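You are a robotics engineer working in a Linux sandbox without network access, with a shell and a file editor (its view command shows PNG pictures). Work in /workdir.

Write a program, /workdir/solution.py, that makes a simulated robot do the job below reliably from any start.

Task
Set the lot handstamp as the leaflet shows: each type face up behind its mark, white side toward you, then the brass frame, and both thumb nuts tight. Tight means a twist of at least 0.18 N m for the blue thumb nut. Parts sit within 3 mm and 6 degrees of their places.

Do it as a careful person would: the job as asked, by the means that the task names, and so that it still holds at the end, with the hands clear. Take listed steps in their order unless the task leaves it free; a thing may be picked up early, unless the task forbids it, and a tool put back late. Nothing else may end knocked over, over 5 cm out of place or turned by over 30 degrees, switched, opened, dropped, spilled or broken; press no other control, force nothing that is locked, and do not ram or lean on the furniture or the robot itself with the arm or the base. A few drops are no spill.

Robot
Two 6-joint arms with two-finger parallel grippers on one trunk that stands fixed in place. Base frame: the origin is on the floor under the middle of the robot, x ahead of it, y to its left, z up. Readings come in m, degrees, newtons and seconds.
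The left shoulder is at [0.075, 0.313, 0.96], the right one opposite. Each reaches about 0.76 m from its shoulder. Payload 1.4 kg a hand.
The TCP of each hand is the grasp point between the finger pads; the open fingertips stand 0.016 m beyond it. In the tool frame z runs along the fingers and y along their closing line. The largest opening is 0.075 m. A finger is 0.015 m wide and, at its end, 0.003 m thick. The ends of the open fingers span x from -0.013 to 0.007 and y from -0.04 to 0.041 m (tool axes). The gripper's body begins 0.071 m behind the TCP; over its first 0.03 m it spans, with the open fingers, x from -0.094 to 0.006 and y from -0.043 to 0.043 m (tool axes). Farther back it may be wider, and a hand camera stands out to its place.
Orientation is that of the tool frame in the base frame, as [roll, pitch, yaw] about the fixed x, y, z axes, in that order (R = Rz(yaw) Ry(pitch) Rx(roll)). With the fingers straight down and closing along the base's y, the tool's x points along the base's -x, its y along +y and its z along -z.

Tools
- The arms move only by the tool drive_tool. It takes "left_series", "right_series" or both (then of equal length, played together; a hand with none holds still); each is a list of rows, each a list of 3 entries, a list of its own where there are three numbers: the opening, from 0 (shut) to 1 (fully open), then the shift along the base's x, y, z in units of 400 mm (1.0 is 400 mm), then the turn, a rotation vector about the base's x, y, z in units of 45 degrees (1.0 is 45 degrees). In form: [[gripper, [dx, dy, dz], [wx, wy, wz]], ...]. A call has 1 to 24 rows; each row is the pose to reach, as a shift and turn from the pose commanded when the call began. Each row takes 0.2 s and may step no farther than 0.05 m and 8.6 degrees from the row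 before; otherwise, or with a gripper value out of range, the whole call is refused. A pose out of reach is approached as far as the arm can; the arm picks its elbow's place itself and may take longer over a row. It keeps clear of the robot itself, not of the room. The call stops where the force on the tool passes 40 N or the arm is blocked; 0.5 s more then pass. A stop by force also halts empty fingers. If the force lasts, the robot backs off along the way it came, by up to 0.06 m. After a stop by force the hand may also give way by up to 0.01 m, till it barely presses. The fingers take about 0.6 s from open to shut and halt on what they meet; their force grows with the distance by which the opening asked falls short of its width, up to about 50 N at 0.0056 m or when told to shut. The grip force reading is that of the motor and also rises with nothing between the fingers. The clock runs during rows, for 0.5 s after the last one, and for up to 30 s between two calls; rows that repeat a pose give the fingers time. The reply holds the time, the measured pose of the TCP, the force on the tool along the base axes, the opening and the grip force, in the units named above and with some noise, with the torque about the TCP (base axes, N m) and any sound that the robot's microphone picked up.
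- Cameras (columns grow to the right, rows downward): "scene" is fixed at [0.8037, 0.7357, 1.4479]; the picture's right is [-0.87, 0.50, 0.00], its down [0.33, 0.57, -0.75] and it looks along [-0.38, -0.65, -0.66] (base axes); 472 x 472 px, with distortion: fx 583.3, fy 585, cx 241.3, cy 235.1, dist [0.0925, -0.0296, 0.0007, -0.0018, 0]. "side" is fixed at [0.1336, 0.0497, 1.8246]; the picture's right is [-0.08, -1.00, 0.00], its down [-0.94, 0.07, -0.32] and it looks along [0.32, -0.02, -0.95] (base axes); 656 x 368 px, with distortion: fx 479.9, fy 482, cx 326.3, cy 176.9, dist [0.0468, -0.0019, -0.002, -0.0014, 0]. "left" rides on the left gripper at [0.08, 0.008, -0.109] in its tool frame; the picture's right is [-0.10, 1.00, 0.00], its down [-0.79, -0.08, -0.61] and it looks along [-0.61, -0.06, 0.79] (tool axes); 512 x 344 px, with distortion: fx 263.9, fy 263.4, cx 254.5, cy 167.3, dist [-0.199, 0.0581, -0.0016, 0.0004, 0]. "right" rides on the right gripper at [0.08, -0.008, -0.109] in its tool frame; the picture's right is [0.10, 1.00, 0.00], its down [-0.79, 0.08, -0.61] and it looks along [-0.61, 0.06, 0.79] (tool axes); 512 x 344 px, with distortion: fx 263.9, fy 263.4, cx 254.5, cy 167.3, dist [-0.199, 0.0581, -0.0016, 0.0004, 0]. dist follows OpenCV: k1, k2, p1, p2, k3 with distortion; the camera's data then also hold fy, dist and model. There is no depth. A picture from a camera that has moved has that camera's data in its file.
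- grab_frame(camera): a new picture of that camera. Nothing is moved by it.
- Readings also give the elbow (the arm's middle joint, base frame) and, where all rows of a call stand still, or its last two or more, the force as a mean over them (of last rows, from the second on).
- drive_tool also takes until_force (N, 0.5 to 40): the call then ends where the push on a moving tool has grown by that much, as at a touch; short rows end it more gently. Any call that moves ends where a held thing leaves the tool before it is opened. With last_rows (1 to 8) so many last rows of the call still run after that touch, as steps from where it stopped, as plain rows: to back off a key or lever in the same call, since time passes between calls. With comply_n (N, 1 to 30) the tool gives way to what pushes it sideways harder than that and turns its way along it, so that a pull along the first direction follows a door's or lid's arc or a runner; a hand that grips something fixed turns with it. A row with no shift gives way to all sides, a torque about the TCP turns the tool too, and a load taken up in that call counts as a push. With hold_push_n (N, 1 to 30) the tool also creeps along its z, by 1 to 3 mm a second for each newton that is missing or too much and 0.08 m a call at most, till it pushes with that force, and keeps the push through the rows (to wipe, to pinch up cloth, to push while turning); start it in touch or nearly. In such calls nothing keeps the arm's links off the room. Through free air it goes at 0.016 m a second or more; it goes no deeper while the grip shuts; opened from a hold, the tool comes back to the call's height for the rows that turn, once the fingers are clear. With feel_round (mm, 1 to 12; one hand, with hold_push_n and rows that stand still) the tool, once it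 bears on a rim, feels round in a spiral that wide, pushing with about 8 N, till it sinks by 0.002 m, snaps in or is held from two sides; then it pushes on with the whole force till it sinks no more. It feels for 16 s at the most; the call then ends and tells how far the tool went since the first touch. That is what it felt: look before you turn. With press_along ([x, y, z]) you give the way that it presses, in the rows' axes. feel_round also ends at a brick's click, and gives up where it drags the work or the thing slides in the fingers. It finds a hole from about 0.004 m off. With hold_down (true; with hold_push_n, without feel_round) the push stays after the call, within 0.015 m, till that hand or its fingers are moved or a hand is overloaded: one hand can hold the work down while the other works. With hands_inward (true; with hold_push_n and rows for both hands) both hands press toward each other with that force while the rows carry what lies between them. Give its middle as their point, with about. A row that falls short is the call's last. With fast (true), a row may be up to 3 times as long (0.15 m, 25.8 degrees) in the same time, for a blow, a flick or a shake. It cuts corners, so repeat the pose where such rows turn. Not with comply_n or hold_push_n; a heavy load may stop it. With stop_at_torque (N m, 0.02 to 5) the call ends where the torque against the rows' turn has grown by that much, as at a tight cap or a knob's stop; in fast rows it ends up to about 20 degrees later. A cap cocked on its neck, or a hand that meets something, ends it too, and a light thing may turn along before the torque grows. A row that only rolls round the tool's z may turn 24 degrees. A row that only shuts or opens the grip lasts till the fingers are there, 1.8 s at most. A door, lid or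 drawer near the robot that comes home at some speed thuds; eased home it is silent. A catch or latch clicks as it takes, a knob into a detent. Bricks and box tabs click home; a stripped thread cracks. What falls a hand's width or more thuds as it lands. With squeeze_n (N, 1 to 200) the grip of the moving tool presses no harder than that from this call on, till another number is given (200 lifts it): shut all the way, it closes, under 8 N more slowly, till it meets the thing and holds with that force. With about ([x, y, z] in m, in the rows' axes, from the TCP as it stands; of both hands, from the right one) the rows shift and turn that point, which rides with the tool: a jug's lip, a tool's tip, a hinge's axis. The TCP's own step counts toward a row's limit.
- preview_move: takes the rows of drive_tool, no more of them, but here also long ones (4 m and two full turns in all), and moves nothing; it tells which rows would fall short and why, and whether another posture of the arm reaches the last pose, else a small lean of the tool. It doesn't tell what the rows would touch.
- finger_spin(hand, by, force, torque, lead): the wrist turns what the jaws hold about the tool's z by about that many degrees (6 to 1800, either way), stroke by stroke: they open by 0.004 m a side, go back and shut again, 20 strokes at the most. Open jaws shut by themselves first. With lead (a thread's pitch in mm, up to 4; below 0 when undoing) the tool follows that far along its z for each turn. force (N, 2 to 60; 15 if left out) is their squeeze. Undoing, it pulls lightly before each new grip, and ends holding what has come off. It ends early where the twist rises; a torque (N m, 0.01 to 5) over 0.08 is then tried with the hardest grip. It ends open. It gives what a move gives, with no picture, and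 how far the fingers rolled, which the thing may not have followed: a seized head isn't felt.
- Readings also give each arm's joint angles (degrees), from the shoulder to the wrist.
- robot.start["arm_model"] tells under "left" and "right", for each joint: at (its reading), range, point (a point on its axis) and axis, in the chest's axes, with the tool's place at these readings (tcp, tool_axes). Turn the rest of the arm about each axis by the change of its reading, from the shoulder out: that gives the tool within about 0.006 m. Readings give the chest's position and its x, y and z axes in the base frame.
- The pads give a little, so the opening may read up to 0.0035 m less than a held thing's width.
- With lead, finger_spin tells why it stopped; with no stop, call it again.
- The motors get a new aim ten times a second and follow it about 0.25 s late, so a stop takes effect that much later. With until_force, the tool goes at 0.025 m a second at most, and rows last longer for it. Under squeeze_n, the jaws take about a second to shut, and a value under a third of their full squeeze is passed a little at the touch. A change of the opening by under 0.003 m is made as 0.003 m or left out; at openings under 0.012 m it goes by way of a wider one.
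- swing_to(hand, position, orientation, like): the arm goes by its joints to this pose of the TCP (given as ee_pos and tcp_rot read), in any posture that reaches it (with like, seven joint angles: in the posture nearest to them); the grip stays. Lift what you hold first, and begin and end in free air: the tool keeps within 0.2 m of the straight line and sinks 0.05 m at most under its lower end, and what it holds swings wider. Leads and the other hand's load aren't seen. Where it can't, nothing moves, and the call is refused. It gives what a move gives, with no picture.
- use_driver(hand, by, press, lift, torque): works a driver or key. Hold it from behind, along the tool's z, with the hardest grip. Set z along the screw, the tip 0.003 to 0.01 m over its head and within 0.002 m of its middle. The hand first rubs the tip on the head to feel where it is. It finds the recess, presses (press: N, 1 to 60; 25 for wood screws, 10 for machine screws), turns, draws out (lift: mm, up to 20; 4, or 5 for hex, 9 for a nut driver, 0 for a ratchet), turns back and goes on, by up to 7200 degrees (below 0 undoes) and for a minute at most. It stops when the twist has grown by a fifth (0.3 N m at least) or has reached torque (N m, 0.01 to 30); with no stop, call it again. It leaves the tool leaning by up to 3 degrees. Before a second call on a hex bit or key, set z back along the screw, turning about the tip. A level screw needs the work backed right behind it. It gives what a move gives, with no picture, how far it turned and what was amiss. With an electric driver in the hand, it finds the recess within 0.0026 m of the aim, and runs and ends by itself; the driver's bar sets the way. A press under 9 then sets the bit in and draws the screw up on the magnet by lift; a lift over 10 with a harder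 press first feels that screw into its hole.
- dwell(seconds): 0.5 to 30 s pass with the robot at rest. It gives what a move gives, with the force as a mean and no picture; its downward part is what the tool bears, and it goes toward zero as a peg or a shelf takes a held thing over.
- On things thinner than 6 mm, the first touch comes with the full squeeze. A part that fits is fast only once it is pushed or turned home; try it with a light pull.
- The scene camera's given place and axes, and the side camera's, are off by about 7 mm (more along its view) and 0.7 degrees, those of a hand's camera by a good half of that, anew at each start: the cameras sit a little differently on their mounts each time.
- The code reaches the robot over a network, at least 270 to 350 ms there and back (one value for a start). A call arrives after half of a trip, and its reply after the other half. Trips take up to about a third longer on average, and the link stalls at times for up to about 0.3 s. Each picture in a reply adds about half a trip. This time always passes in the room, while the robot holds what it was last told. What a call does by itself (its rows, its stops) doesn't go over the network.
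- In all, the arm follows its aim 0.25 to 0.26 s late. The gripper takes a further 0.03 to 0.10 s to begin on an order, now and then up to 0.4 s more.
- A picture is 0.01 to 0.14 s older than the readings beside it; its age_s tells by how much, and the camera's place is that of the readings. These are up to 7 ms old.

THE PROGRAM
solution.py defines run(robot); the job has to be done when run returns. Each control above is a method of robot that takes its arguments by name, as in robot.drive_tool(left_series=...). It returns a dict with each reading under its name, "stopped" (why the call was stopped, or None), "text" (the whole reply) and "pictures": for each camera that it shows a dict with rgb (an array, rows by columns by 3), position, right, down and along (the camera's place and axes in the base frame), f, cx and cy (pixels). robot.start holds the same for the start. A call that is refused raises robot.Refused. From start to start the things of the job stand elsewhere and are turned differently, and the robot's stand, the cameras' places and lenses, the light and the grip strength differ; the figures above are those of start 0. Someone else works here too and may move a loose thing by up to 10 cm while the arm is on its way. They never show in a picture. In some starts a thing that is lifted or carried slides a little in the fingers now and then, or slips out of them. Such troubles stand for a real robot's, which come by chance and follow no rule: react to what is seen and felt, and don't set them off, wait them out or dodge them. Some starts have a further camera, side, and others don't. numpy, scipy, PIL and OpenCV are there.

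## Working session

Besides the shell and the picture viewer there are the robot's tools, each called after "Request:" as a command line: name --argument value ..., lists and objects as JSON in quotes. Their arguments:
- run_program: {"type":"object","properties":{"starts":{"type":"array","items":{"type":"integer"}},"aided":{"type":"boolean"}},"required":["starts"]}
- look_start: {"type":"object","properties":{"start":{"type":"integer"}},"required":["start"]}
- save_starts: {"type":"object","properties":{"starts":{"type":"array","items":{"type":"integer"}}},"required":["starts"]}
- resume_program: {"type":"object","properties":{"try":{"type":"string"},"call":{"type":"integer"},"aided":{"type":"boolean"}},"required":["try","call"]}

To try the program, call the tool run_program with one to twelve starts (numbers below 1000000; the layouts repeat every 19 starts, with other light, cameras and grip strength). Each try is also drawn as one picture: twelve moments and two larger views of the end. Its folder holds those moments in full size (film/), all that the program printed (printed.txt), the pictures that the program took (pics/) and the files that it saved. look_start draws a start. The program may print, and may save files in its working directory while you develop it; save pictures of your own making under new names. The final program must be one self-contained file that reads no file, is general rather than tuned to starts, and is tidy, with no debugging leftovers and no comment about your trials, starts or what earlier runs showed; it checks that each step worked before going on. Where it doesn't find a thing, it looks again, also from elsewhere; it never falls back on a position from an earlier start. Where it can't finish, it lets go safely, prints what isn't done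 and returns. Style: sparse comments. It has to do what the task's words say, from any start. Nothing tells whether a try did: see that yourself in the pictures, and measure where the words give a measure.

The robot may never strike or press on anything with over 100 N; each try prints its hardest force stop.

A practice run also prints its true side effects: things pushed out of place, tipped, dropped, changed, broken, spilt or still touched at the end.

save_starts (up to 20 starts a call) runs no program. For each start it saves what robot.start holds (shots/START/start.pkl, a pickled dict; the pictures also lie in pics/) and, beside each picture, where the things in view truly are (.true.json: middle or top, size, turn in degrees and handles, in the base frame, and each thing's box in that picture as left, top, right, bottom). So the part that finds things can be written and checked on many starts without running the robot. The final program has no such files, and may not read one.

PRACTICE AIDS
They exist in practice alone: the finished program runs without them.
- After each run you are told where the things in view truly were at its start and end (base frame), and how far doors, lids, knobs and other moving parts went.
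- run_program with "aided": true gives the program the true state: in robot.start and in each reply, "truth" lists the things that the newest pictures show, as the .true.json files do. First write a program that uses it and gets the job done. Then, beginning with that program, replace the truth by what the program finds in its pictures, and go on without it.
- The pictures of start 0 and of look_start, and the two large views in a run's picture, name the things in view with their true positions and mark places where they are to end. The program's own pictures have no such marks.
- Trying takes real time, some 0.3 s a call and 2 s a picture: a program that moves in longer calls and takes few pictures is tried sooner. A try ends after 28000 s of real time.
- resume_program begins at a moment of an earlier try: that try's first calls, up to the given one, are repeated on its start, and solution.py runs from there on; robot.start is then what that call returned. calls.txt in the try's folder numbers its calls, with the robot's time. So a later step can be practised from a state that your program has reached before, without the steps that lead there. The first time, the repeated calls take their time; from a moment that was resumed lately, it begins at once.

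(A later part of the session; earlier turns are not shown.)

Request:
run_program --starts '[120,121,122,123,124,125]' --aided true

```text
start 120: the program ran to its end; ended at 3371 s after 1684 calls; force stops 0; side effects: none; picture: runs/039_start120/film.png
truly, at the start (base frame, m): figure nine type middle [0.383, 0.205, 0.74], turned -90.0 degrees; figure two type middle [0.383, 0.117, 0.74], turned -90.0 degrees; letter l type middle [0.383, 0.073, 0.74], turned -90.0 degrees; figure three type middle [0.445, 0.161, 0.74], turned -90.0 degrees; figure seven type middle [0.445, 0.117, 0.74], turned -90.0 degrees; figure four type middle [0.445, 0.073, 0.74], turned -90.0 degrees; letter t type middle [0.383, -0.361, 0.74], turned -90.0 degrees; letter o type middle [0.383, -0.405, 0.74], turned -90.0 degrees; brass clamp frame middle [0.543, -0.313, 0.738], turned -90.0 degrees; blue thumb nut middle [0.453, -0.295, 0.728], turned -90.0 degrees; blue thumb nut middle [0.453, -0.365, 0.728], turned -90.0 degrees; packing carton front flap middle [0.47, 0.365, 0.87], turned to 6.0 degrees (shut -90.0, open 60.0); packing carton left flap middle [0.53, 0.45, 0.866], turned to 7.0 degrees (shut -90.0, open 60.0); letter f type middle [0.383, -0.273, 0.74], turned -90.0 degrees; figure one type middle [0.383, -0.317, 0.74], turned -90.0 degrees; packing carton back flap middle [0.589, 0.365, 0.87], turned to 4.0 degrees (shut -90.0, open 60.0)
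truly, at the end (base frame, m): figure nine type middle [0.427, -0.066, 0.756], turned -90.0 degrees; figure two type middle [0.427, -0.08, 0.756], turned -90.0 degrees; letter l type middle [0.426, -0.149, 0.756], turned -90.0 degrees; figure three type middle [0.427, -0.052, 0.756], turned -90.0 degrees; figure seven type middle [0.427, -0.094, 0.756], turned -90.0 degrees; figure four type middle [0.427, -0.107, 0.756], turned -90.0 degrees; letter t type middle [0.427, -0.121, 0.756], turned -90.0 degrees; letter o type middle [0.427, -0.135, 0.756], turned -90.0 degrees; brass clamp frame middle [0.426, -0.099, 0.752], turned -90.0 degrees; blue thumb nut middle [0.428, -0.005, 0.762], turned -108.0 degrees; blue thumb nut middle [0.427, -0.193, 0.762], turned 24.0 degrees; packing carton front flap middle [0.47, 0.365, 0.87], turned to 6.0 degrees (shut -90.0, open 60.0); figure one type middle [0.382, -0.317, 0.74], turned -90.0 degrees; packing carton left flap middle [0.53, 0.45, 0.866], turned to 7.0 degrees (shut -90.0, open 60.0); letter f type middle [0.382, -0.273, 0.74], turned -90.0 degrees; dispatch card middle [0.43, 0.6, 0.71], turned -87.0 degrees
truly, parts that move: packing carton front flap turns from -90 (shut) to 60 (open) degrees: 6 at the start, 6 to 6 on the way, 6 at the end; packing carton left flap turns from -90 (shut) to 60 (open) degrees: 7 at the start, 7 to 7 on the way, 7 at the end; packing carton back flap turns from -90 (shut) to 60 (open) degrees: 4 at the start, 4 to 4 on the way, 4 at the end; packing carton right flap turns from -90 (shut) to 60 (open) degrees: 5 at the start, 5 to 5 on the way, 5 at the end
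Trouble: the type 3 is not where it was
Trouble: the type 3 is not where it was
Trouble: the type 3 is not where it was
Trouble: the nut does not get tight
Trouble: the nut does not get tight
The handstamp is set.

start 121: the program ran to its end; ended at 1653 s after 778 calls; force stops 0; side effects: none; picture: runs/039_start121/film.png
truly, at the start (base frame, m): figure nine type middle [0.383, 0.205, 0.74], turned -90.0 degrees; figure two type middle [0.383, 0.117, 0.74], turned -90.0 degrees; letter l type middle [0.383, 0.073, 0.74], turned -90.0 degrees; figure three type middle [0.445, 0.161, 0.74], turned -90.0 degrees; figure seven type middle [0.445, 0.117, 0.74], turned -90.0 degrees; figure four type middle [0.445, 0.073, 0.74], turned -90.0 degrees; letter t type middle [0.383, -0.361, 0.74], turned -90.0 degrees; letter o type middle [0.383, -0.405, 0.74], turned -90.0 degrees; brass clamp frame middle [0.543, -0.313, 0.738], turned -90.0 degrees; blue thumb nut middle [0.441, -0.283, 0.728], turned 105.0 degrees; blue thumb nut middle [0.453, -0.365, 0.728], turned -90.0 degrees; letter f type middle [0.383, -0.273, 0.74], turned -90.0 degrees; letter e type middle [0.383, 0.161, 0.74], turned -90.0 degrees; figure one type middle [0.383, -0.317, 0.74], turned -90.0 degrees; stamp leaflet middle [0.56, 0.018, 0.867], turned -90.0 degrees; handstamp block middle [0.428, -0.1, 0.744], turned -90.0 degrees
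truly, at the end (base frame, m): figure nine type middle [0.427, -0.064, 0.756], turned -90.0 degrees; figure two type middle [0.427, -0.078, 0.756], turned -90.0 degrees; letter l type middle [0.427, -0.147, 0.756], turned -90.0 degrees; figure three type middle [0.428, -0.051, 0.756], turned -90.0 degrees; figure seven type middle [0.427, -0.092, 0.756], turned -90.0 degrees; figure four type middle [0.427, -0.106, 0.756], turned -90.0 degrees; letter t type middle [0.427, -0.12, 0.756], turned -90.0 degrees; letter o type middle [0.427, -0.133, 0.756], turned -90.0 degrees; brass clamp frame middle [0.427, -0.099, 0.752], turned -90.0 degrees; blue thumb nut middle [0.428, -0.005, 0.762], turned -152.0 degrees; blue thumb nut middle [0.427, -0.193, 0.762], turned -179.0 degrees; packing carton front flap middle [0.47, 0.365, 0.87], turned to 6.0 degrees (shut -90.0, open 60.0); figure one type middle [0.383, -0.317, 0.74], turned -90.0 degrees; packing carton left flap middle [0.53, 0.45, 0.866], turned to 7.0 degrees (shut -90.0, open 60.0); letter f type middle [0.383, -0.273, 0.74], turned -90.0 degrees; dispatch card middle [0.43, 0.6, 0.71], turned -87.0 degrees
truly, parts that move: packing carton right flap turns from -90 (shut) to 60 (open) degrees: 5 at the start, 5 to 5 on the way, 5 at the end; packing carton front flap turns from -90 (shut) to 60 (open) degrees: 6 at the start, 6 to 6 on the way, 6 at the end; packing carton left flap turns from -90 (shut) to 60 (open) degrees: 7 at the start, 7 to 7 on the way, 7 at the end
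Trouble: the type 3 is not where it was
Trouble: the type 3 is not where it was
Trouble: the type 3 is not where it was
Trouble: the type 3 is not where it was
The handstamp is set.

start 122: the program ran to its end; ended at 1456 s after 656 calls; force stops 0; side effects: none; picture: runs/039_start122/film.png
truly, at the start (base frame, m): figure nine type middle [0.43, 0.369, 0.74], turned 12.0 degrees; figure two type middle [0.433, 0.267, 0.74], turned -90.0 degrees; letter l type middle [0.433, 0.223, 0.74], turned -90.0 degrees; figure three type middle [0.495, 0.311, 0.74], turned -90.0 degrees; figure seven type middle [0.495, 0.267, 0.74], turned -90.0 degrees; figure four type middle [0.495, 0.223, 0.74], turned -90.0 degrees; letter t type middle [0.433, -0.211, 0.74], turned -90.0 degrees; letter o type middle [0.433, -0.255, 0.74], turned -90.0 degrees; brass clamp frame middle [0.593, -0.163, 0.738], turned -90.0 degrees; blue thumb nut middle [0.503, -0.145, 0.728], turned -90.0 degrees; blue thumb nut middle [0.514, -0.21, 0.728], turned -145.0 degrees; packing carton front flap middle [0.52, 0.515, 0.87], turned to 6.0 degrees (shut -90.0, open 60.0); letter e type middle [0.433, 0.311, 0.74], turned -90.0 degrees; packing carton right flap middle [0.58, 0.43, 0.866], turned to 5.0 degrees (shut -90.0, open 60.0); figure five type middle [0.495, 0.355, 0.74], turned -90.0 degrees; packing carton left flap middle [0.58, 0.6, 0.866], turned to 7.0 degrees (shut -90.0, open 60.0)
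truly, at the end (base frame, m): figure nine type middle [0.478, 0.086, 0.756], turned -90.0 degrees; figure two type middle [0.478, 0.072, 0.756], turned -90.0 degrees; letter l type middle [0.477, 0.002, 0.756], turned -90.0 degrees; figure three type middle [0.478, 0.099, 0.756], turned -90.0 degrees; figure seven type middle [0.478, 0.058, 0.756], turned -90.0 degrees; figure four type middle [0.478, 0.044, 0.756], turned -90.0 degrees; letter t type middle [0.477, 0.03, 0.756], turned -90.0 degrees; letter o type middle [0.477, 0.017, 0.756], turned -90.0 degrees; brass clamp frame middle [0.477, 0.05, 0.752], turned -90.0 degrees; blue thumb nut middle [0.479, 0.145, 0.762], turned 117.0 degrees; blue thumb nut middle [0.477, -0.043, 0.762], turned 135.0 degrees; packing carton front flap middle [0.52, 0.515, 0.87], turned to 6.0 degrees (shut -90.0, open 60.0); letter e type middle [0.433, 0.311, 0.74], turned -90.0 degrees; packing carton right flap middle [0.58, 0.43, 0.866], turned to 5.0 degrees (shut -90.0, open 60.0); figure five type middle [0.495, 0.355, 0.74], turned -90.0 degrees; packing carton left flap middle [0.58, 0.6, 0.866], turned to 7.0 degrees (shut -90.0, open 60.0)
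truly, parts that move: packing carton front flap turns from -90 (shut) to 60 (open) degrees: 6 at the start, 6 to 6 on the way, 6 at the end; packing carton right flap turns from -90 (shut) to 60 (open) degrees: 5 at the start, 5 to 5 on the way, 5 at the end; packing carton left flap turns from -90 (shut) to 60 (open) degrees: 7 at the start, 7 to 7 on the way, 7 at the end
The handstamp is set.

start 123: the program ran to its end; ended at 1721 s after 787 calls; force stops 0; side effects: none; picture: runs/039_start123/film.png
truly, at the start (base frame, m): figure nine type middle [0.383, 0.255, 0.74], turned -90.0 degrees; figure two type middle [0.383, 0.167, 0.74], turned -90.0 degrees; letter l type middle [0.383, 0.123, 0.74], turned -90.0 degrees; figure three type middle [0.445, 0.211, 0.74], turned -90.0 degrees; figure seven type middle [0.445, 0.167, 0.74], turned -90.0 degrees; figure four type middle [0.445, 0.123, 0.74], turned -90.0 degrees; letter t type middle [0.383, -0.311, 0.74], turned -90.0 degrees; letter o type middle [0.383, -0.355, 0.74], turned -90.0 degrees; brass clamp frame middle [0.543, -0.263, 0.738], turned -90.0 degrees; blue thumb nut middle [0.466, -0.232, 0.728], turned -134.0 degrees; blue thumb nut middle [0.453, -0.315, 0.728], turned -90.0 degrees; packing carton front flap middle [0.47, 0.415, 0.87], turned to 6.0 degrees (shut -90.0, open 60.0); letter f type middle [0.383, -0.223, 0.74], turned -90.0 degrees; figure one type middle [0.383, -0.267, 0.74], turned -90.0 degrees; packing carton left flap middle [0.53, 0.5, 0.866], turned to 7.0 degrees (shut -90.0, open 60.0); packing carton right flap middle [0.53, 0.33, 0.866], turned to 5.0 degrees (shut -90.0, open 60.0)
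truly, at the end (base frame, m): figure nine type middle [0.428, -0.016, 0.756], turned -90.0 degrees; figure two type middle [0.428, -0.03, 0.756], turned -90.0 degrees; letter l type middle [0.427, -0.099, 0.756], turned -90.0 degrees; figure three type middle [0.428, 0.0, 0.756], turned -90.0 degrees; figure seven type middle [0.428, -0.044, 0.756], turned -90.0 degrees; figure four type middle [0.428, -0.058, 0.756], turned -90.0 degrees; letter t type middle [0.427, -0.072, 0.756], turned -90.0 degrees; letter o type middle [0.427, -0.085, 0.756], turned -90.0 degrees; brass clamp frame middle [0.427, -0.049, 0.752], turned -90.0 degrees; blue thumb nut middle [0.428, 0.044, 0.762], turned -22.0 degrees; blue thumb nut middle [0.427, -0.144, 0.762], turned -126.0 degrees; packing carton front flap middle [0.47, 0.415, 0.87], turned to 6.0 degrees (shut -90.0, open 60.0); packing carton left flap middle [0.53, 0.5, 0.866], turned to 7.0 degrees (shut -90.0, open 60.0); figure one type middle [0.383, -0.267, 0.74], turned -90.0 degrees; letter f type middle [0.383, -0.223, 0.74], turned -90.0 degrees; packing carton right flap middle [0.53, 0.33, 0.866], turned to 5.0 degrees (shut -90.0, open 60.0)
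truly, parts that move: packing carton front flap turns from -90 (shut) to 60 (open) degrees: 6 at the start, 6 to 6 on the way, 6 at the end; packing carton left flap turns from -90 (shut) to 60 (open) degrees: 7 at the start, 7 to 7 on the way, 7 at the end; packing carton right flap turns from -90 (shut) to 60 (open) degrees: 5 at the start, 5 to 5 on the way, 5 at the end; packing carton back flap turns from -90 (shut) to 60 (open) degrees: 4 at the start, 4 to 4 on the way, 4 at the end
Trouble: the type O is not where it was
Trouble: the type T would not go into the slot
The handstamp is set.

start 124: the program ran to its end; ended at 1634 s after 725 calls; force stops 0; side effects: none; picture: runs/039_start124/film.png
truly, at the start (base frame, m): figure nine type middle [0.383, 0.305, 0.74], turned -90.0 degrees; figure two type middle [0.383, 0.217, 0.74], turned -90.0 degrees; letter l type middle [0.383, 0.173, 0.74], turned -90.0 degrees; figure three type middle [0.445, 0.261, 0.74], turned -90.0 degrees; figure seven type middle [0.445, 0.217, 0.74], turned -90.0 degrees; figure four type middle [0.445, 0.173, 0.74], turned -90.0 degrees; letter t type middle [0.383, -0.261, 0.74], turned -90.0 degrees; letter o type middle [0.383, -0.305, 0.74], turned -90.0 degrees; brass clamp frame middle [0.543, -0.213, 0.738], turned -90.0 degrees; blue thumb nut middle [0.448, -0.176, 0.728], turned 29.0 degrees; blue thumb nut middle [0.453, -0.265, 0.728], turned -90.0 degrees; letter e type middle [0.383, 0.261, 0.74], turned -90.0 degrees; stamp leaflet middle [0.56, 0.118, 0.867], turned -90.0 degrees; letter f type middle [0.383, -0.173, 0.74], turned -90.0 degrees; figure one type middle [0.383, -0.217, 0.74], turned -90.0 degrees; handstamp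 block middle [0.428, 0.0, 0.744], turned -90.0 degrees
truly, at the end (base frame, m): figure nine type middle [0.428, 0.034, 0.756], turned -90.0 degrees; figure two type middle [0.428, 0.021, 0.756], turned -90.0 degrees; letter l type middle [0.427, -0.049, 0.756], turned -90.0 degrees; figure three type middle [0.428, 0.048, 0.756], turned -90.0 degrees; figure seven type middle [0.428, 0.007, 0.756], turned -90.0 degrees; figure four type middle [0.428, -0.007, 0.756], turned -90.0 degrees; letter t type middle [0.428, -0.021, 0.756], turned -90.0 degrees; letter o type middle [0.427, -0.035, 0.756], turned -90.0 degrees; brass clamp frame middle [0.427, 0.001, 0.752], turned -90.0 degrees; blue thumb nut middle [0.429, 0.095, 0.762], turned -149.0 degrees; blue thumb nut middle [0.427, -0.093, 0.762], turned -109.0 degrees; packing carton front flap middle [0.47, 0.465, 0.87], turned to 6.0 degrees (shut -90.0, open 60.0); packing carton left flap middle [0.53, 0.55, 0.866], turned to 7.0 degrees (shut -90.0, open 60.0); packing carton right flap middle [0.53, 0.38, 0.866], turned to 5.0 degrees (shut -90.0, open 60.0); letter e type middle [0.383, 0.261, 0.74], turned -90.0 degrees; figure five type middle [0.445, 0.305, 0.74], turned -90.0 degrees
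truly, parts that move: packing carton right flap turns from -90 (shut) to 60 (open) degrees: 5 at the start, 5 to 5 on the way, 5 at the end; packing carton front flap turns from -90 (shut) to 60 (open) degrees: 6 at the start, 6 to 6 on the way, 6 at the end; packing carton left flap turns from -90 (shut) to 60 (open) degrees: 7 at the start, 7 to 7 on the way, 7 at the end
Trouble: stopped in row 4 (left hand): the held thing left the tool; the commanded pose is now the measured one
The handstamp is set.

start 125: the program ran to its end; ended at 881 s after 423 calls; force stops 1, the hardest at 40 N; side effects: none; picture: runs/039_start125/film.png
truly, at the start (base frame, m): figure nine type middle [0.483, 0.205, 0.74], turned -90.0 degrees; figure two type middle [0.483, 0.117, 0.74], turned -90.0 degrees; letter l type middle [0.483, 0.073, 0.74], turned -90.0 degrees; figure three type middle [0.545, 0.161, 0.74], turned -90.0 degrees; figure seven type middle [0.545, 0.117, 0.74], turned -90.0 degrees; figure four type middle [0.545, 0.073, 0.74], turned -90.0 degrees; letter t type middle [0.483, -0.361, 0.74], turned -90.0 degrees; letter o type middle [0.483, -0.405, 0.74], turned -90.0 degrees; brass clamp frame middle [0.643, -0.313, 0.738], turned -90.0 degrees; blue thumb nut middle [0.553, -0.295, 0.728], turned -90.0 degrees; blue thumb nut middle [0.564, -0.378, 0.728], turned 149.0 degrees; packing carton front flap middle [0.57, 0.365, 0.87], turned to 6.0 degrees (shut -90.0, open 60.0); packing carton left flap middle [0.63, 0.45, 0.866], turned to 7.0 degrees (shut -90.0, open 60.0); figure one type middle [0.483, -0.317, 0.74], turned -90.0 degrees; packing carton right flap middle [0.63, 0.28, 0.866], turned to 5.0 degrees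 (shut -90.0, open 60.0); letter f type middle [0.483, -0.273, 0.74], turned -90.0 degrees
truly, at the end (base frame, m): figure nine type middle [0.415, -0.102, 0.728], turned -90.0 degrees; figure two type middle [0.474, -0.081, 0.732], turned -85.0 degrees; letter l type middle [0.529, -0.151, 0.756], turned -90.0 degrees; figure three type middle [0.545, 0.161, 0.74], turned -90.0 degrees; figure seven type middle [0.529, -0.095, 0.756], turned -90.0 degrees; figure four type middle [0.529, -0.109, 0.756], turned -90.0 degrees; letter t type middle [0.529, -0.123, 0.756], turned -90.0 degrees; letter o type middle [0.529, -0.137, 0.756], turned -90.0 degrees; brass clamp frame middle [0.643, -0.313, 0.738], turned -90.0 degrees; blue thumb nut middle [0.553, -0.295, 0.728], turned -90.0 degrees; blue thumb nut middle [0.564, -0.378, 0.728], turned 149.0 degrees; figure one type middle [0.483, -0.317, 0.74], turned -90.0 degrees; letter f type middle [0.483, -0.273, 0.74], turned -90.0 degrees; packing carton front flap middle [0.57, 0.365, 0.87], turned to 6.0 degrees (shut -90.0, open 60.0); dispatch card middle [0.53, 0.6, 0.71], turned -87.0 degrees; packing carton left flap middle [0.63, 0.45, 0.866], turned to 7.0 degrees (shut -90.0, open 60.0)
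truly, parts that move: packing carton front flap turns from -90 (shut) to 60 (open) degrees: 6 at the start, 6 to 6 on the way, 6 at the end; packing carton left flap turns from -90 (shut) to 60 (open) degrees: 7 at the start, 7 to 7 on the way, 7 at the end; packing carton right flap turns from -90 (shut) to 60 (open) degrees: 5 at the start, 5 to 5 on the way, 5 at the end
Trouble: a pose is out of the right hand's reach
Trouble: the type 2 does not sit right
Trouble: the type 2 would not go into the slot
Trouble: something holds the right hand back
Trouble: stopped in row 8 (right hand): the arm was blocked; the commanded pose is now the measured one
Trouble: stopped in row 8 (right hand): the arm was blocked; the commanded pose is now the measured one
Trouble: stopped in row 8 (right hand): the arm was blocked; the commanded pose is now the measured one
Trouble: stopped in row 7 (right hand): the arm was blocked; the commanded pose is now the measured one
Trouble: stopped in row 8 (right hand): the force on the tool passed its limit at 40 N (the readings are from after the stop); the commanded pose is now the measured one
Stopped: stopped in row 8 (right hand): the force on the tool passed its limit at 40 N (the readings are from after the stop); the commanded pose is now the measured one
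Trouble: stopped in row 8 (right hand): the arm was blocked; the commanded pose is now the measured one
Trouble: stopped in row 8 (right hand): the arm was blocked; the commanded pose is now the measured one
Trouble: stopped in row 8 (right hand): the arm was blocked; the commanded pose is now the measured one
Trouble: stopped in row 7 (right hand): the arm was blocked; the commanded pose is now the measured one
Trouble: stopped in row 7 (right hand): the arm was blocked; the commanded pose is now the measured one
Trouble: stopped in row 8 (right hand): the arm was blocked; the commanded pose is now the measured one
Trouble: stopped in row 8 (right hand): the arm was blocked; the commanded pose is now the measured one
Not done: type 2, type 9, type 3, brass frame, 2 tight nuts
```

```bash
cd /workdir; grep -n "checkpoint\|>>" runs/039_start125/trace.txt | head -14; sed -n '18,150p' runs/039_start125/trace.txt | grep -v "^  offset" | cut -c1-210 | tail -85
```

```text
1:checkpoint c0 call 0
24:checkpoint c25 call 25
26:checkpoint c25 call 25
41:checkpoint c47 call 47
56:checkpoint c72 call 72
71:checkpoint c96 call 96
95:checkpoint c136 call 136
119:checkpoint c178 call 178
152:checkpoint c220 call 220
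168:>> Trouble: a pose is out of the right hand's reach
190:>> Trouble: the type 2 does not sit right
244:>> Trouble: the type 2 would not go into the slot
268:>> Trouble: something holds the right hand back
272:>> Trouble: stopped in row 8 (right hand): the arm was blocked; the commanded pose is now the measured one
checkpoint c72 call 72
  pick right type T[-45.3 -259.6 0.0 | -0.1 0.1 -1.8] y90 t10 c1.2
    k028 r t155 0.65 [1.9 1.4 0.3 | -0.0 -0.1 -0.1] block:8/52 1:70/43 T:83/46  
    k029 r t160 0.82 [0.6 -0.0 0.1 | 0.1 -0.1 -0.0] block:100/12 1:80/43 T:95/51  
     send 2 [-45.9 -257.6 34.0 | 7.8 -7.5 89.7] F[-1.0, -0.5, 1.0] M[0.0, -0.01, 0.01] o15.3 f18
    k030 r t165 0.79 [0.1 -0.7 1.3 | 0.1 -0.0 -0.2] 1:37/31 T:91/17  
    k031 r t167 0.81 [0.5 -0.6 -0.2 | -0.1 -0.1 0.1] block:100/4 T:100/34 held [-46.8 -260.1 42.9 | 1.4 0.4 0.0]  TRUE[-0.3 -0.5  0.4] y-0 t0/1
    k032 r t175 0.82 [-1.6 -1.9 -1.1 | -0.1 0.5 0.2] block:91/228 L:100/24 O:53/53 T:65/46 held [-5.3 -19.3 57.9 | 0.5 5.0 0.3]  TRUE[-0.3 -0.5  1.4] y-0 t4/5
    k033 r t178 0.71 [-0.5 -2.4 -0.5 | -0.2 0.2 -0.2] block:85/256 L:64/50 O:96/38 T:73/26 held [-3.9 -22.3 27.9 | -1.2 4.5 -0.2]  TRUE[-0.5 -0.  -0.6] y0 t4/5
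     work [0.9 -20.4 16.7 | 0.4 4.0 0.3] F[2.4, 0.7, 1.9] M[-0.05, 0.02, -0.01] o15.1 f17
     work [0.5 -23.9 15.3 | 0.7 -0.0 -0.1] F[0.6, 1.8, 1.2] M[0.06, 0.03, -0.03] o15.1 f17
    k034 r t195 0.85 [-0.1 1.5 1.1 | 0.0 -0.1 0.1] block:89/193 L:67/54 O:94/31 T:100/6 held [0.2 -23.0 16.7 | -0.5 0.2 0.1]  TRUE[-0.2  0.9 -0.4] y-0 t0/1
    k035 r t199 0.77 [1.1 -0.3 -0.6 | 0.0 -0.2 -0.1] block:90/340 L:63/35 O:70/48 T:45/69  
done add_type clock 199 cpu 4
checkpoint c96 call 96
  pick left type 4[17.4 173.9 -0.0 | -0.3 -0.1 1.7] y0 t20 c0.8
    k036 l t213 0.86 [-0.2 0.8 -1.6 | 0.2 0.1 -0.1] block:91/301 4:82/106 7:96/78  
    k037 l t217 0.91 [0.5 1.9 0.0 | 0.0 0.0 0.3] block:93/244 4:79/139 7:81/88  
     send 2 [12.4 173.0 33.8 | 0.2 -19.9 1.1] F[-1.0, 1.6, 2.2] M[0.0, 0.0, 0.03] o13.5 f16
    k038 l t223 0.92 [0.5 1.5 0.2 | -0.0 -0.0 0.1] block:96/222 2:88/145 4:97/47 7:76/111  
    k039 l t226 0.89 [-0.4 -0.2 -0.9 | 0.1 0.1 0.0] block:92/300 4:100/71 7:90/81 held [16.3 174.4 42.0 | -0.4 1.7 1.1]  TRUE[-0.9  0.5  0.3] y-0 t1/2
  put left [-56.0 80.0 0.0 | 0.0 0.0 -30.0]
    k040 l t229 0.83 [3.3 0.3 -0.5 | -0.1 -0.3 0.1] block:87/228 4:97/72 held [-53.0 80.0 34.6 | 0.3 -0.2 -30.0]  TRUE[-0.9  0.   0.7] y0 t1/0
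    k041 l t236 0.83 [-0.5 -1.0 -1.1 | 0.0 -0.1 -0.2] block:90/303 4:84/85  
  pick right type 4[-57.1 80.2 -0.0 | 0.1 0.0 -28.8] y90 t10 c1.2
    k042 r t248 0.83 [1.9 -2.1 1.0 | -0.3 -0.1 -0.3] block:93/290 4:70/87  
    k043 r t250 0.89 [-0.3 -0.7 0.6 | -0.0 0.3 -0.1] block:92/266 4:90/74  
     send 2 [-57.0 82.2 33.3 | 4.8 -9.0 59.4] F[-1.5, -0.3, 1.4] M[-0.03, -0.02, 0.05] o15.6 f20
    k044 r t255 0.86 [-0.5 -0.6 -0.0 | 0.0 0.2 0.1] block:88/296 4:80/29  
    k045 r t257 0.91 [-0.6 0.4 -1.6 | -0.1 0.1 0.1] block:95/289 4:82/39 held [-57.7 81.3 41.3 | 1.2 -0.3 -30.4]  TRUE[-0.1  0.  -0. ] y0 t0/1
    k046 r t260 0.80 [-0.8 2.2 -0.3 | 0.1 -0.0 0.2] block:88/262 4:66/51 O:75/33 T:64/62 held [-5.6 -2.2 59.1 | -0.1 4.4 0.2]  TRUE[-0.7 -0.9  1.2] y1 t4/4
    k047 r t262 0.76 [-1.3 -0.2 0.1 | -0.1 0.2 0.0] block:85/240 L:68/51 4:60/31 O:65/57 T:85/35 held [-4.5 -6.4 32.6 | -2.9 4.3 0.4]  TRUE[-0.8 -0.5 -0.3] y-0 t5/5
     work [1.3 -8.3 17.6 | 0.4 4.2 0.0] F[2.5, 0.1, 2.6] M[-0.04, 0.0, -0.04] o15.6 f19
     work [0.7 -10.2 16.1 | 0.3 0.0 -0.2] F[1.3, 0.6, 1.4] M[-0.03, 0.0, -0.01] o15.6 f20
    k048 r t280 0.80 [-0.1 1.5 0.4 | 0.1 -0.1 0.2] block:86/193 L:64/58 4:63/17 O:75/65 T:94/29 held [0.4 -8.4 16.2 | 1.7 0.2 -0.2]  TRUE[ 0.5 -0.1  0.1] y0 t1/2
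    k049 r t284 0.82 [1.0 0.5 -1.1 | 0.0 -0.2 -0.1] block:93/323 L:63/35 4:39/46 O:66/48 T:91/36  
done add_type clock 284 cpu 10
checkpoint c136 call 136
  pick left type 7[17.2 217.0 0.0 | -0.3 0.0 0.5] y90 t0 c0.0
    k050 l t297 0.75 [-1.2 -2.4 0.4 | 0.4 0.1 -0.3] 7:85/28  
    k051 l t301 0.80 [-0.2 0.2 0.6 | -0.1 0.1 0.1] 2:75/76 3:91/44 7:92/33  
     send 2 [16.3 218.1 33.2 | -0.1 0.4 90.4] F[-2.1, 0.5, 1.4] M[0.03, -0.01, -0.03] o15.3 f20
    k052 l t307 0.78 [0.3 -0.1 0.5 | -0.0 -0.1 -0.1] E:78/71 2:71/99 3:94/27 7:29/23  
    k053 l t309 0.79 [-0.3 0.2 -1.5 | 0.1 0.1 -0.0] 3:100/17 7:84/35 held [15.4 218.0 41.4 | -0.1 0.4 0.3]  TRUE[ 0.5 -0.   0.8] y-0 t0/0
  put left [-112.0 40.0 -12.0 | 0.0 0.0 -30.0]
    k054 l t313 0.88 [1.1 -1.5 0.8 | -0.4 -0.2 0.2] block:94/249 7:59/45 held [-113.6 38.0 22.0 | -1.8 0.5 -29.8]  TRUE[0.3 0.5 0.3] y-0 t0/2
    k055 l t320 0.87 [1.8 1.5 -1.1 | -0.1 0.0 0.3] block:97/247 7:72/58  
  pick right type 7[-110.4 42.7 -12.0 | -0.3 -0.4 -30.2] y90 t10 c1.2
    k056 r t332 0.83 [1.4 -2.4 1.2 | 0.0 -0.3 -0.2] block:93/245 7:53/97  
    k057 r t334 0.82 [-0.1 -0.6 0.2 | 0.0 -0.0 -0.1] block:93/200 7:63/86  
     send 2 [-111.1 44.0 20.9 | 4.4 -8.6 59.3] F[0.5, -0.6, 1.4] M[0.0, 0.03, -0.04] o15.6 f19
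    k058 r t339 0.83 [-1.0 -0.0 0.3 | 0.1 0.0 0.2] block:92/192 7:60/44  
    k059 r t341 0.87 [0.0 0.4 -1.1 | 0.1 0.1 0.0] block:90/251 7:31/40 held [-112.5 43.5 30.7 | -0.7 0.1 -30.5]  TRUE[0.4 0.3 0.5] y1 t0/1
    k060 r t347 0.82 [-1.3 1.7 1.2 | 0.1 0.2 -0.0] block:90/259 4:54/66 7:82/42 O:72/28 T:67/45 held [-7.9 11.1 57.4 | 1.7 5.0 -0.1]  TRUE[-0.6 -0.6 -0.1] y0 t4/5
    k061 r t350 0.79 [-0.7 -2.0 -1.2 | 0.1 0.4 -0.1] block:87/263 L:96/32 4:100/31 7:47/22 O:68/66 T:70/56 held [-4.6 5.8 30.1 | -1.5 4.7 -0.0]  TRUE[ 0.2 -0.3  0.2] y0 t4/5
     work [1.0 6.1 16.7 | 0.2 4.1 0.1] F[2.0, 1.3, 0.7] M[-0.02, 0.04, -0.02] o15.6 f20
     work [-0.8 2.1 15.2 | 0.0 0.3 -0.2] F[1.1, 0.5, 1.7] M[0.02, 0.02, -0.03] o15.6 f20
    k062 r t370 0.78 [1.3 4.1 -0.0 | 0.4 -0.2 0.2] block:90/273 L:64/61 4:100/27 7:100/9 O:65/86 T:96/62 held [0.5 5.9 15.3 | -0.2 0.2 -0.1]  TRUE[ 0.4 -1.   1. ] y0 t0/0
    k063 r t374 0.80 [1.3 0.5 -0.6 | -0.2 -0.3 0.1] block:89/305 L:90/19 4:63/45 7:50/54 O:69/47 T:70/51  
done add_type clock 374 cpu 10
checkpoint c178 call 178
  pick left type 2[-45.1 217.1 -0.1 | -0.0 0.1 0.7] y-90 t10 c0.2
    k064 l t386 0.78 [1.0 1.1 -0.6 | -0.7 0.2 0.3] block:100/4 2:63/55  
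    k065 l t389 0.77 [0.3 0.3 0.6 | -0.0 -0.1 -0.1] E:88/78 2:66/66  
     send 2 [-44.6 215.5 35.9 | 7.7 8.2 -89.6] F[-0.5, 0.2, -0.3] M[0.02, 0.0, 0.0] o15.3 f20
    k066 l t395 0.81 [-0.2 -1.2 -0.3 | -0.2 -0.0 -0.1] E:97/88 2:83/37 3:78/125  
    k067 l t397 0.82 [-0.1 0.1 -1.2 | -0.0 0.0 0.0] 2:87/43 held [-45.6 217.9 41.9 | 0.1 0.2 0.1]  TRUE[-0.5 -0.9  0.4] y-0 t0/0
  put left [-56.0 80.0 0.0 | 0.0 0.0 -60.0]
    k068 l t401 0.84 [0.3 -0.5 -0.7 | 0.5 -0.1 0.0] block:88/320 2:86/48 held [-56.4 82.0 33.7 | 0.5 0.8 -59.8]  TRUE[0.2 0.2 0.6] y-0 t1/1
    k069 l t408 0.82 [0.1 0.0 -0.1 | 0.2 0.0 -0.2] block:90/308 2:61/58  
  pick right type 2[-55.4 80.0 0.0 | -0.0 -0.4 -60.1] y90 t20 c1.8
    k070 r t421 0.85 [2.4 -0.8 2.3 | -0.0 -0.4 -0.2] block:89/265 2:77/89  
    k071 r t424 0.83 [-0.4 -1.0 0.2 | -0.1 0.1 -0.0] block:90/256 2:88/87  
     send 2 [-57.2 80.5 32.6 | 5.1 -19.2 29.9] F[-0.2, -0.4, -1.0] M[-0.01, -0.01, -0.02] o15.6 f19
    k072 r t428 0.80 [-0.3 -0.4 -0.0 | -0.1 0.1 -0.0] block:91/221 2:87/41  
    k073 r t431 0.85 [-0.4 0.8 -1.5 | -0.0 0.1 0.0] block:93/238 2:67/32 held [-56.0 81.3 42.2 | -1.4 0.4 -59.8]  TRUE[-0.3 -0.6  0. ] y1 t2/1
    k074 r t434 0.78 [-1.0 1.8 -1.8 | 0.1 0.2 0.2] block:87/254 2:81/46 4:78/50 7:54/73 T:67/56 held [-4.4 25.6 58.2 | 1.1 4.5 0.1]  TRUE[-0.  -1.3  1.1] y1 t5/5
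    k075 r t437 0.77 [-0.5 -0.8 1.1 | -0.3 -0.0 -0.1] block:84/202 2:69/34 L:71/26 4:72/54 7:100/27 O:67/77 T:72/60 held [-3.4 21.5 33.9 | -0.4 4.2 0.1]  TRUE[ 0.1 -0.6  0.4] y1 t4/4
     work [0.7 21.5 17.0 | 0.8 4.2 -0.0] F[2.1, 1.5, 1.9] M[-0.02, 0.01, 0.0] o15.6 f19
     work [0.9 20.2 15.8 | 0.8 -0.3 0.1] F[1.0, 2.1, 1.3] M[-0.03, 0.06, -0.05] o15.6 f18
    k076 r t451 0.72 [-0.4 1.6 0.2 | -0.1 0.1 0.2] block:81/159 2:88/18 L:56/84 4:76/36 7:100/13 O:65/95 T:80/71 held [0.3 20.4 15.9 | 0.4 -0.1 0.2]  TRUE[ 0.7 -0.3  0.4] y1 t3/0
    k077 r t455 0.78 [1.0 0.2 -1.0 | 0.1 0.0 0.1] block:86/219 2:63/48 4:68/40 7:67/44 O:66/53 T:67/48  
  check_line
  view_from [  0.3 -15.   46.9] 50
    k078 r t460 0.84 [0.1 -0.7 0.1 | 0.0 -0.4 -0.2] block:78/305  
```

```bash
cd /workdir && sed -n '144,275p' runs/039_start125/trace.txt | cut -c1-190 | grep -v "offset type [LOT4]" | head -120
```

```text
    k078 r t460 0.84 [0.1 -0.7 0.1 | 0.0 -0.4 -0.2] block:78/305  
  offset type 7[0.0 6.0 15.9 | -0.0 0.0 -0.0] -> -0.9
  offset type 2[0.0 21.0 15.9 | -0.0 0.0 -0.0] -> -0.2
done add_type clock 460 cpu 11
checkpoint c220 call 220
  pick left type 9[-44.4 305.9 0.0 | 0.0 0.0 0.7] y-90 t10 c0.2
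    k079 l t473 0.71 [0.4 0.1 0.9 | -0.4 0.1 0.0] 9:44/72  
    k080 l t476 0.73 [-0.4 0.7 -0.6 | -0.1 0.1 0.1] E:93/51 9:65/79 5:78/70  
     send 2 [-45.7 304.5 34.9 | 8.0 7.8 -89.5] F[0.2, 0.3, 1.3] M[-0.04, -0.01, 0.01] o15.3 f20
    k081 l t481 0.71 [-0.6 0.3 1.1 | -0.1 0.1 -0.0] E:100/24 9:80/51 5:85/111 3:81/75  
    k082 l t484 0.73 [-0.0 -0.2 -0.5 | -0.1 -0.0 -0.0] E:53/35 9:53/54 held [-47.2 306.6 42.1 | 1.2 -0.6 0.0]  TRUE[ 0.4 -0.2  0.1] y-0 t1/1
  put left [-56.0 80.0 0.0 | 0.0 0.0 -60.0]
    k083 l t489 0.74 [-1.9 -3.2 0.2 | 0.3 -0.4 -0.3] block:86/280 9:75/50 held [-59.2 77.8 35.0 | -0.1 1.0 -60.3]  TRUE[1.  0.3 2.2] y0 t1/1
    k084 l t496 0.84 [-0.5 -0.2 -0.9 | 0.2 0.0 -0.1] block:94/284 9:72/79  
  pick right type 9[-55.2 79.7 0.0 | -0.2 -0.7 -59.9] y90 t10 c1.2
    k085 r t509 0.83 [0.4 -1.3 0.6 | 0.3 0.0 0.0] block:90/298 9:70/73  
    k086 r t512 0.83 [0.0 -0.6 0.3 | -0.1 -0.1 -0.1] block:91/273 9:79/90  
     send 2 [-54.7 80.4 34.2 | 2.1 -9.4 30.4] F[0.4, -0.7, 0.6] M[-0.02, 0.01, 0.01] o15.6 f19
    k087 r t518 0.82 [-0.8 0.4 -0.2 | -0.1 -0.0 0.0] block:94/249 2:76/127 9:96/37  
    k088 r t520 0.82 [-1.0 1.1 -1.9 | 0.0 0.1 0.2] block:95/257 9:84/39 held [-56.5 80.5 40.9 | -1.2 0.1 -59.3]  TRUE[0.3 0.2 0.3] y0 t0/1
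>> Trouble: a pose is out of the right hand's reach
  clear_hand
     send 3 [-57.1 81.3 75.3 | 2.0 -8.8 30.6] F[1.2, 1.5, -1.4] M[0.01, 0.02, 0.03] o15.6 f19
    k089 r t524 0.86 [0.0 -0.3 -1.1 | -0.0 0.0 -0.1] block:93/319 9:82/50 held [-57.5 80.1 78.7 | -0.8 0.1 -59.4]  TRUE[ 0.3 -0.3  0.6] y0 t1/1
  put right [-112.0 0.0 -12.0 | 0.0 0.0 0.0]
    k090 r t528 0.87 [1.4 1.6 0.6 | 0.1 0.0 0.2] block:87/358 9:36/52 held [-111.2 0.2 23.5 | -0.2 -0.1 -0.0]  TRUE[ 0.2 -0.3  0.8] y0 t0/0
    k091 r t535 0.80 [0.5 0.1 0.1 | 0.1 0.1 -0.0] block:85/363 9:54/103  
  check_line
  view_from [  0.1 -15.   46.7] 50
    k092 r t540 0.88 [-1.4 2.6 -0.3 | -0.2 -0.3 -0.1] block:80/304  
  offset type 7[0.0 6.0 15.9 | -0.0 0.0 -0.0] -> -0.8
  offset type 2[0.1 20.3 15.9 | -0.2 0.5 -0.1] -> None
  view_from [ 0.3 20.3 46.6] 50
    k093 r t545 0.92 [1.2 -1.0 0.8 | -0.2 -0.0 -0.2] block:95/291 2:78/72  
  offset type 2[0.1 20.3 15.9 | -0.2 0.5 -0.1] -> None
  view_from [ 0.3 20.3 46.6] 50
    k094 r t548 0.89 [-0.1 -0.5 -1.0 | -0.1 0.2 -0.0] block:96/288 2:79/76  
  offset type 2[0.1 20.3 15.9 | -0.2 0.5 -0.1] -> None
>> Trouble: the type 2 does not sit right
  view_from [ 0.3 20.4 15. ] 90
    k095 r t551 0.90 [-0.7 2.1 0.2 | -0.0 -0.3 0.1] block:85/295  
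  view_from [-10   0  15] 90
    k096 r t557 0.87 [-0.8 0.9 -0.5 | 0.1 -0.1 0.1] block:85/299  
    k097 r t557 0.86 [-0.1 -0.2 -0.0 | 0.0 -0.0 -0.0] block:87/288  
   stock +type 4[1.5 21.8 12.0 | 0.0 0.0 4.0]
  view_from [ 1.5 21.8 30.7] 55
    k098 r t563 0.88 [1.1 -2.0 1.1 | 0.1 -0.1 -0.2] block:84/344 4:88/71 7:84/64 4:42/56  
    k099 r t563 0.90 [0.0 0.1 0.1 | 0.0 -0.0 0.0] block:87/342 4:86/72 7:88/61 2:65/89  
   stock -type 4[1.5 21.8 12.0 | 0.0 0.0 4.0] +type 2[0.3 20.7 16.0 | -0.0 0.0 0.7]
  view_from [ 0.3 20.7 34.7] 55
    k100 r t567 0.84 [-0.8 0.5 -0.2 | -0.0 0.0 0.1] block:88/338 4:88/64 7:87/63 2:68/82  
    k101 r t567 0.82 [0.0 -0.1 0.0 | 0.0 -0.0 0.0] block:87/337 4:89/65 7:92/60  
   stock -type 2[0.3 20.7 16.0 | -0.0 0.0 1.2] +type 2[4.8 22.3 12.0 | 0.0 0.1 0.1]
  view_from [ 4.8 22.3 30.7] 55
    k102 r t572 0.85 [0.7 -1.4 0.3 | 0.0 0.0 -0.2] block:86/330 4:88/72 7:83/65 2:65/96  
    k103 r t572 0.88 [0.0 0.1 0.1 | 0.0 -0.0 0.0] block:89/328 4:89/73 7:91/62 2:65/79  
   stock -type 2[4.8 20.5 12.0 | -0.0 0.1 -0.9] +type 2[0.4 20.6 16.0 | -0.0 0.0 0.8]
  view_from [-120    0   15] 90
    k104 r t578 0.72 [1.2 -0.5 0.8 | -0.0 0.2 0.1] block:65/167  
    k105 r t578 0.72 [0.1 -0.0 0.2 | -0.0 0.1 0.0] block:67/165  
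   stock -type 9[-112.3 -1.8 -12.0 | -0.3 -0.4 0.2] +type 4[-115.7 -1.8 -12.0 | 0.0 0.0 -52.0]
  view_from [-115.7   -1.8    6.7] 55
    k106 r t585 0.77 [0.0 -0.1 1.4 | -0.0 -0.1 0.1] block:88/328  
    k107 r t585 0.79 [0.1 0.0 -0.0 | 0.0 0.0 0.0] block:84/320  
   stock -type 2[0.3 20.4 16.0 | -0.1 0.0 -0.2] -type 4[-115.7 -1.8 -12.0 | 0.0 0.0 -52.0] +type 2[2.1 24.2 12.0 | -0.0 0.0 1.2]! +type 9[-113.7 -1.7 -12.0 | -0.1 -0.0 2.2]!
  pick right type 2[2.1 24.2 12.0 | -0.0 0.0 1.2] y90 t10 c1.2
    k108 r t591 0.78 [-2.9 0.1 -2.5 | 0.0 0.7 0.2] block:87/273 4:60/28 7:56/58 T:95/29 2:40/49  
    k109 r t594 0.75 [-0.5 -0.3 0.3 | 0.1 0.3 -0.0] block:86/258 4:68/46 7:72/44 O:92/36 T:65/49 2:60/50  
     send 2 [0.6 26.6 50.9 | 7.6 -7.6 90.9] F[0.5, -0.3, -0.6] M[-0.01, 0.03, 0.0] o15.3 f17
    k110 r t601 0.68 [0.1 -1.5 -0.9 | -0.1 0.2 -0.2] block:75/166 L:100/14 4:66/60 7:90/28 O:69/70 T:67/60 2:67/20  
    k111 r t604 0.76 [0.0 0.6 -1.7 | 0.1 0.1 -0.0] block:79/166 4:68/26 7:59/60 2:71/55 held [-0.2 22.7 54.9 | -2.9 0.7 0.8]  TRUE[ 0.  -3.6  4.3] y-1 t0/3
    k112 r t606 0.77 [-1.7 -0.3 -0.3 | 0.0 0.4 -0.0] block:83/167 4:72/24 7:53/62 2:66/48 held [-4.2 24.5 60.5 | 0.7 4.3 0.2]  TRUE[-0.1 -4.2  4.8] y-1 t4/4
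    k113 r t611 0.74 [-2.9 -2.3 -3.6 | -0.3 0.6 -0.0] block:78/167 4:67/48 7:93/33 O:77/45 T:67/49 2:82/34 held [-3.8 22.8 34.3 | 0.4 4.3 0.1]  TRUE[ 0.4 -3.7  4.1] y-1 t4/4
     work [4.7 22.5 21.7 | 0.6 3.4 0.2] F[2.3, 0.8, 2.7] M[0.0, 0.0, -0.01] o15.3 f17
     work [3.2 20.1 20.0 | 0.8 -0.7 -0.1] F[1.3, 2.1, 2.2] M[-0.03, 0.02, 0.0] o15.3 f17
    k114 r t630 0.67 [1.0 3.0 1.5 | -0.2 -0.5 0.3] block:74/148 L:100/16 4:66/55 7:77/56 O:69/61 T:67/55 2:62/34 held [5.0 24.4 21.2 | 1.7 -1.6 0.1]  TRUE[ 0.5 -5.9  4.1] y-1 t3/2
    k115 r t635 0.69 [-1.2 -1.6 -0.3 | -0.3 0.2 -0.0] block:74/161 4:61/47 7:89/36 O:77/45 T:65/48 2:76/37 held [-3.2 22.6 33.0 | -0.9 4.6 0.2]  TRUE[ 0.8 -4.9  4.3] y-1 t4/5
     work [4.1 23.9 22.2 | 1.4 3.3 -0.0] F[2.2, 1.7, 3.5] M[-0.04, 0.0, 0.01] o15.3 f17
     work [3.4 20.7 20.8 | 1.0 -0.8 -0.1] F[2.1, 1.3, 2.6] M[-0.03, 0.03, 0.02] o15.3 f17
    k116 r t657 0.68 [1.2 2.7 1.0 | -0.2 -0.4 0.2] block:75/150 L:100/16 4:62/53 7:86/50 O:69/61 T:67/54 2:55/30 held [5.4 24.1 21.3 | 1.9 -1.5 0.0]  TRUE[ 0.  -5.5  4. ] y-1 t4/2
    k117 r t662 0.70 [-1.0 -1.4 -0.3 | -0.1 0.3 -0.0] block:79/159 4:64/48 7:82/35 O:74/45 T:65/48 2:79/33 held [-3.0 22.5 32.2 | -0.3 4.6 0.1]  TRUE[ 0.6 -4.6  4.1] y-1 t4/5
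     work [0.2 23.5 14.1 | 0.8 4.3 0.1] F[1.9, 1.8, 0.6] M[-0.02, 0.05, 0.03] o15.3 f17
     work [-0.4 21.2 12.6 | 1.0 -0.0 0.0] F[1.1, 1.8, 0.9] M[0.0, 0.01, 0.0] o15.3 f17
    k118 r t685 0.69 [0.4 2.2 -0.2 | -0.1 0.1 0.1] block:73/138 L:72/21 4:66/59 7:80/38 O:67/78 T:67/76 2:93/18 held [0.7 25.0 12.3 | 2.0 -0.5 0.2]  TRUE[ 0.5 -6.4  4. ] y-1 t3/2
    k119 r t690 0.71 [-0.3 -1.1 -0.6 | -0.0 0.1 -0.0] block:78/160 4:67/47 7:95/34 O:77/45 T:65/48 2:41/30 held [-1.8 25.1 32.1 | 0.5 3.9 -0.0]  TRUE[-0.4 -6.9  4.2] y-1 t4/4
     work [6.4 26.2 22.4 | 1.3 2.8 0.0] F[1.9, 2.0, 4.4] M[-0.06, -0.01, 0.0] o15.3 f17
     work [5.5 23.8 21.0 | 1.5 -1.3 0.3] F[1.2, 2.1, 3.2] M[0.0, 0.0, 0.0] o15.3 f17
    k120 r t715 0.71 [0.2 1.5 0.8 | -0.1 -0.1 0.0] block:81/151 L:100/16 4:70/53 7:82/41 O:69/64 T:67/54 2:54/26 held [5.5 23.7 21.0 | 1.0 -1.2 0.3]  TRUE[-0.2 -6.3  4.2] y-1 t3/2
    k121 r t718 0.71 [0.5 -1.1 -0.8 | -0.1 -0.0 0.0] block:78/158 4:71/48 7:94/35 O:77/45 T:66/49 2:87/27 held [-1.8 22.1 31.5 | -0.9 4.1 0.3]  TRUE[ 0.5 -4.4  3.8] y-1 t3/4
     work [5.0 25.1 22.2 | 1.4 3.3 0.0] F[1.7, 0.9, 4.0] M[-0.02, -0.02, 0.03] o15.3 f17
     work [6.0 21.8 20.6 | 1.2 -1.5 0.0] F[2.1, 1.9, 2.5] M[-0.04, 0.0, 0.0] o15.3 f17
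    k122 r t743 0.67 [-0.2 1.1 0.9 | -0.4 -0.1 0.0] block:70/154 L:100/16 4:68/56 7:87/51 O:69/61 T:67/55 2:62/25 held [6.3 23.8 21.0 | 2.0 -2.0 0.1]  TRUE[ 0.3 -6.2  4.3] y-1 t4/3
>> Trouble: the type 2 would not go into the slot
  clear_hand
     send 3 [5.2 22.5 59.3 | 8.1 -11.3 89.9] F[1.4, 2.5, 2.7] M[-0.04, -0.03, -0.03] o15.3 f18
    k123 r t747 0.74 [1.2 -0.4 -2.1 | 0.5 0.1 -0.3] block:76/187 4:67/35 7:50/64 2:74/54 held [6.5 21.3 57.1 | -0.3 -1.4 -0.1]  TRUE[-0.1 -4.4  3.2] y-1 t4/1
  put right [-56.0 0.0 0.0 | 0.0 0.0 0.0]
    k124 r t751 0.77 [-1.3 -1.5 1.0 | 0.5 -0.1 0.0] block:87/478 4:76/39 7:55/59 O:67/74 T:70/54 2:84/48 held [-58.6 -0.5 35.3 | 1.7 0.4 -0.2]  TRUE[ 0.5 -4.   3.9] y-1 t4/2
    k125 r t758 0.78 [1.2 -1.5 0.4 | 0.2 -0.2 -0.3] block:88/436 4:83/39 7:45/44 T:68/48 2:18/75  
    k126 r t758 0.81 [0.0 0.0 0.0 | 0.0 -0.0 0.0] block:89/427 4:83/39 7:63/41 T:66/49 2:63/87  
   stock -type 2[-56.2 -0.0 0.0 | 0.0 0.0 -0.2] +type 2[-56.0 -4.9 -0.0 | -0.0 -0.1 1.9]!
  check_line
  view_from [  0.  -22.   46.7] 50
    k127 r t764 0.81 [-2.4 2.0 -1.5 | 0.1 -0.5 0.0] block:77/326  
  offset type 7[0.0 5.1 15.8 | -0.0 0.0 -0.0] -> -1.8
  pick right type 2[-55.4 -5.4 -0.0 | -0.0 -0.1 0.4] y90 t10 c0.5
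    k128 r t771 0.82 [2.2 -2.9 0.7 | 0.2 -0.0 -0.3] block:84/428 4:82/37 7:59/50 O:67/64 T:65/41 2:65/69  
    k129 r t774 0.84 [-0.1 -1.3 0.7 | 0.2 0.2 -0.0] block:92/458 L:77/103 4:81/45 7:71/57 O:65/95 T:66/72 2:80/86  
     send 2 [-57.7 -5.7 32.7 | 7.8 -7.6 90.2] F[0.0, 0.1, 0.7] M[0.03, -0.02, 0.0] o15.6 f19
    k130 r t779 0.78 [-1.0 0.2 0.1 | -0.0 0.1 0.2] block:95/461 L:77/128 4:66/58 7:54/58 O:71/95 T:72/79 9:43/107 2:94/35  
    k131 r t781 0.82 [0.4 0.2 -1.3 | 0.1 0.0 -0.0] block:84/479 4:78/42 7:65/39 O:67/79 T:67/57 2:77/41 held [-58.6 -4.8 41.7 | 1.7 0.8 0.5]  TRUE[ 0.4 -0.7 -0.4] y-1 t1/2
    k132 r t789 0.55 [-21.1 -7.1 -30.4 | -1.5 5.7 -0.2] block:67/180 4:61/44 7:14/14 O:72/39 T:64/52 2:93/18 held [-8.4 25.7 34.0 | 0.6 5.6 -0.4]  TRUE[-1.3 -0.5  0.3] y-1 t3/6
>> Trouble: something holds the right hand back
  clear_hand
     send 3 [-0.6 22.0 61.0 | 9.3 -2.3 89.6] F[-1.4, -0.1, -0.7] M[0.01, 0.0, -0.03] o15.6 f19
   STOP stopped in row 8 (right hand): the arm was blocked; the commanded pose is now the measured one
>> Trouble: stopped in row 8 (right hand): the arm was blocked; the commanded pose is now the measured one
  clear_hand
     send 3 [6.4 25.8 69.7 | 8.5 -4.3 89.7] F[-0.8, -0.6, -1.0] M[-0.03, 0.0, -0.02] o15.6 f19
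   STOP stopped in row 8 (right hand): the arm was blocked; the commanded pose is now the measured one
```

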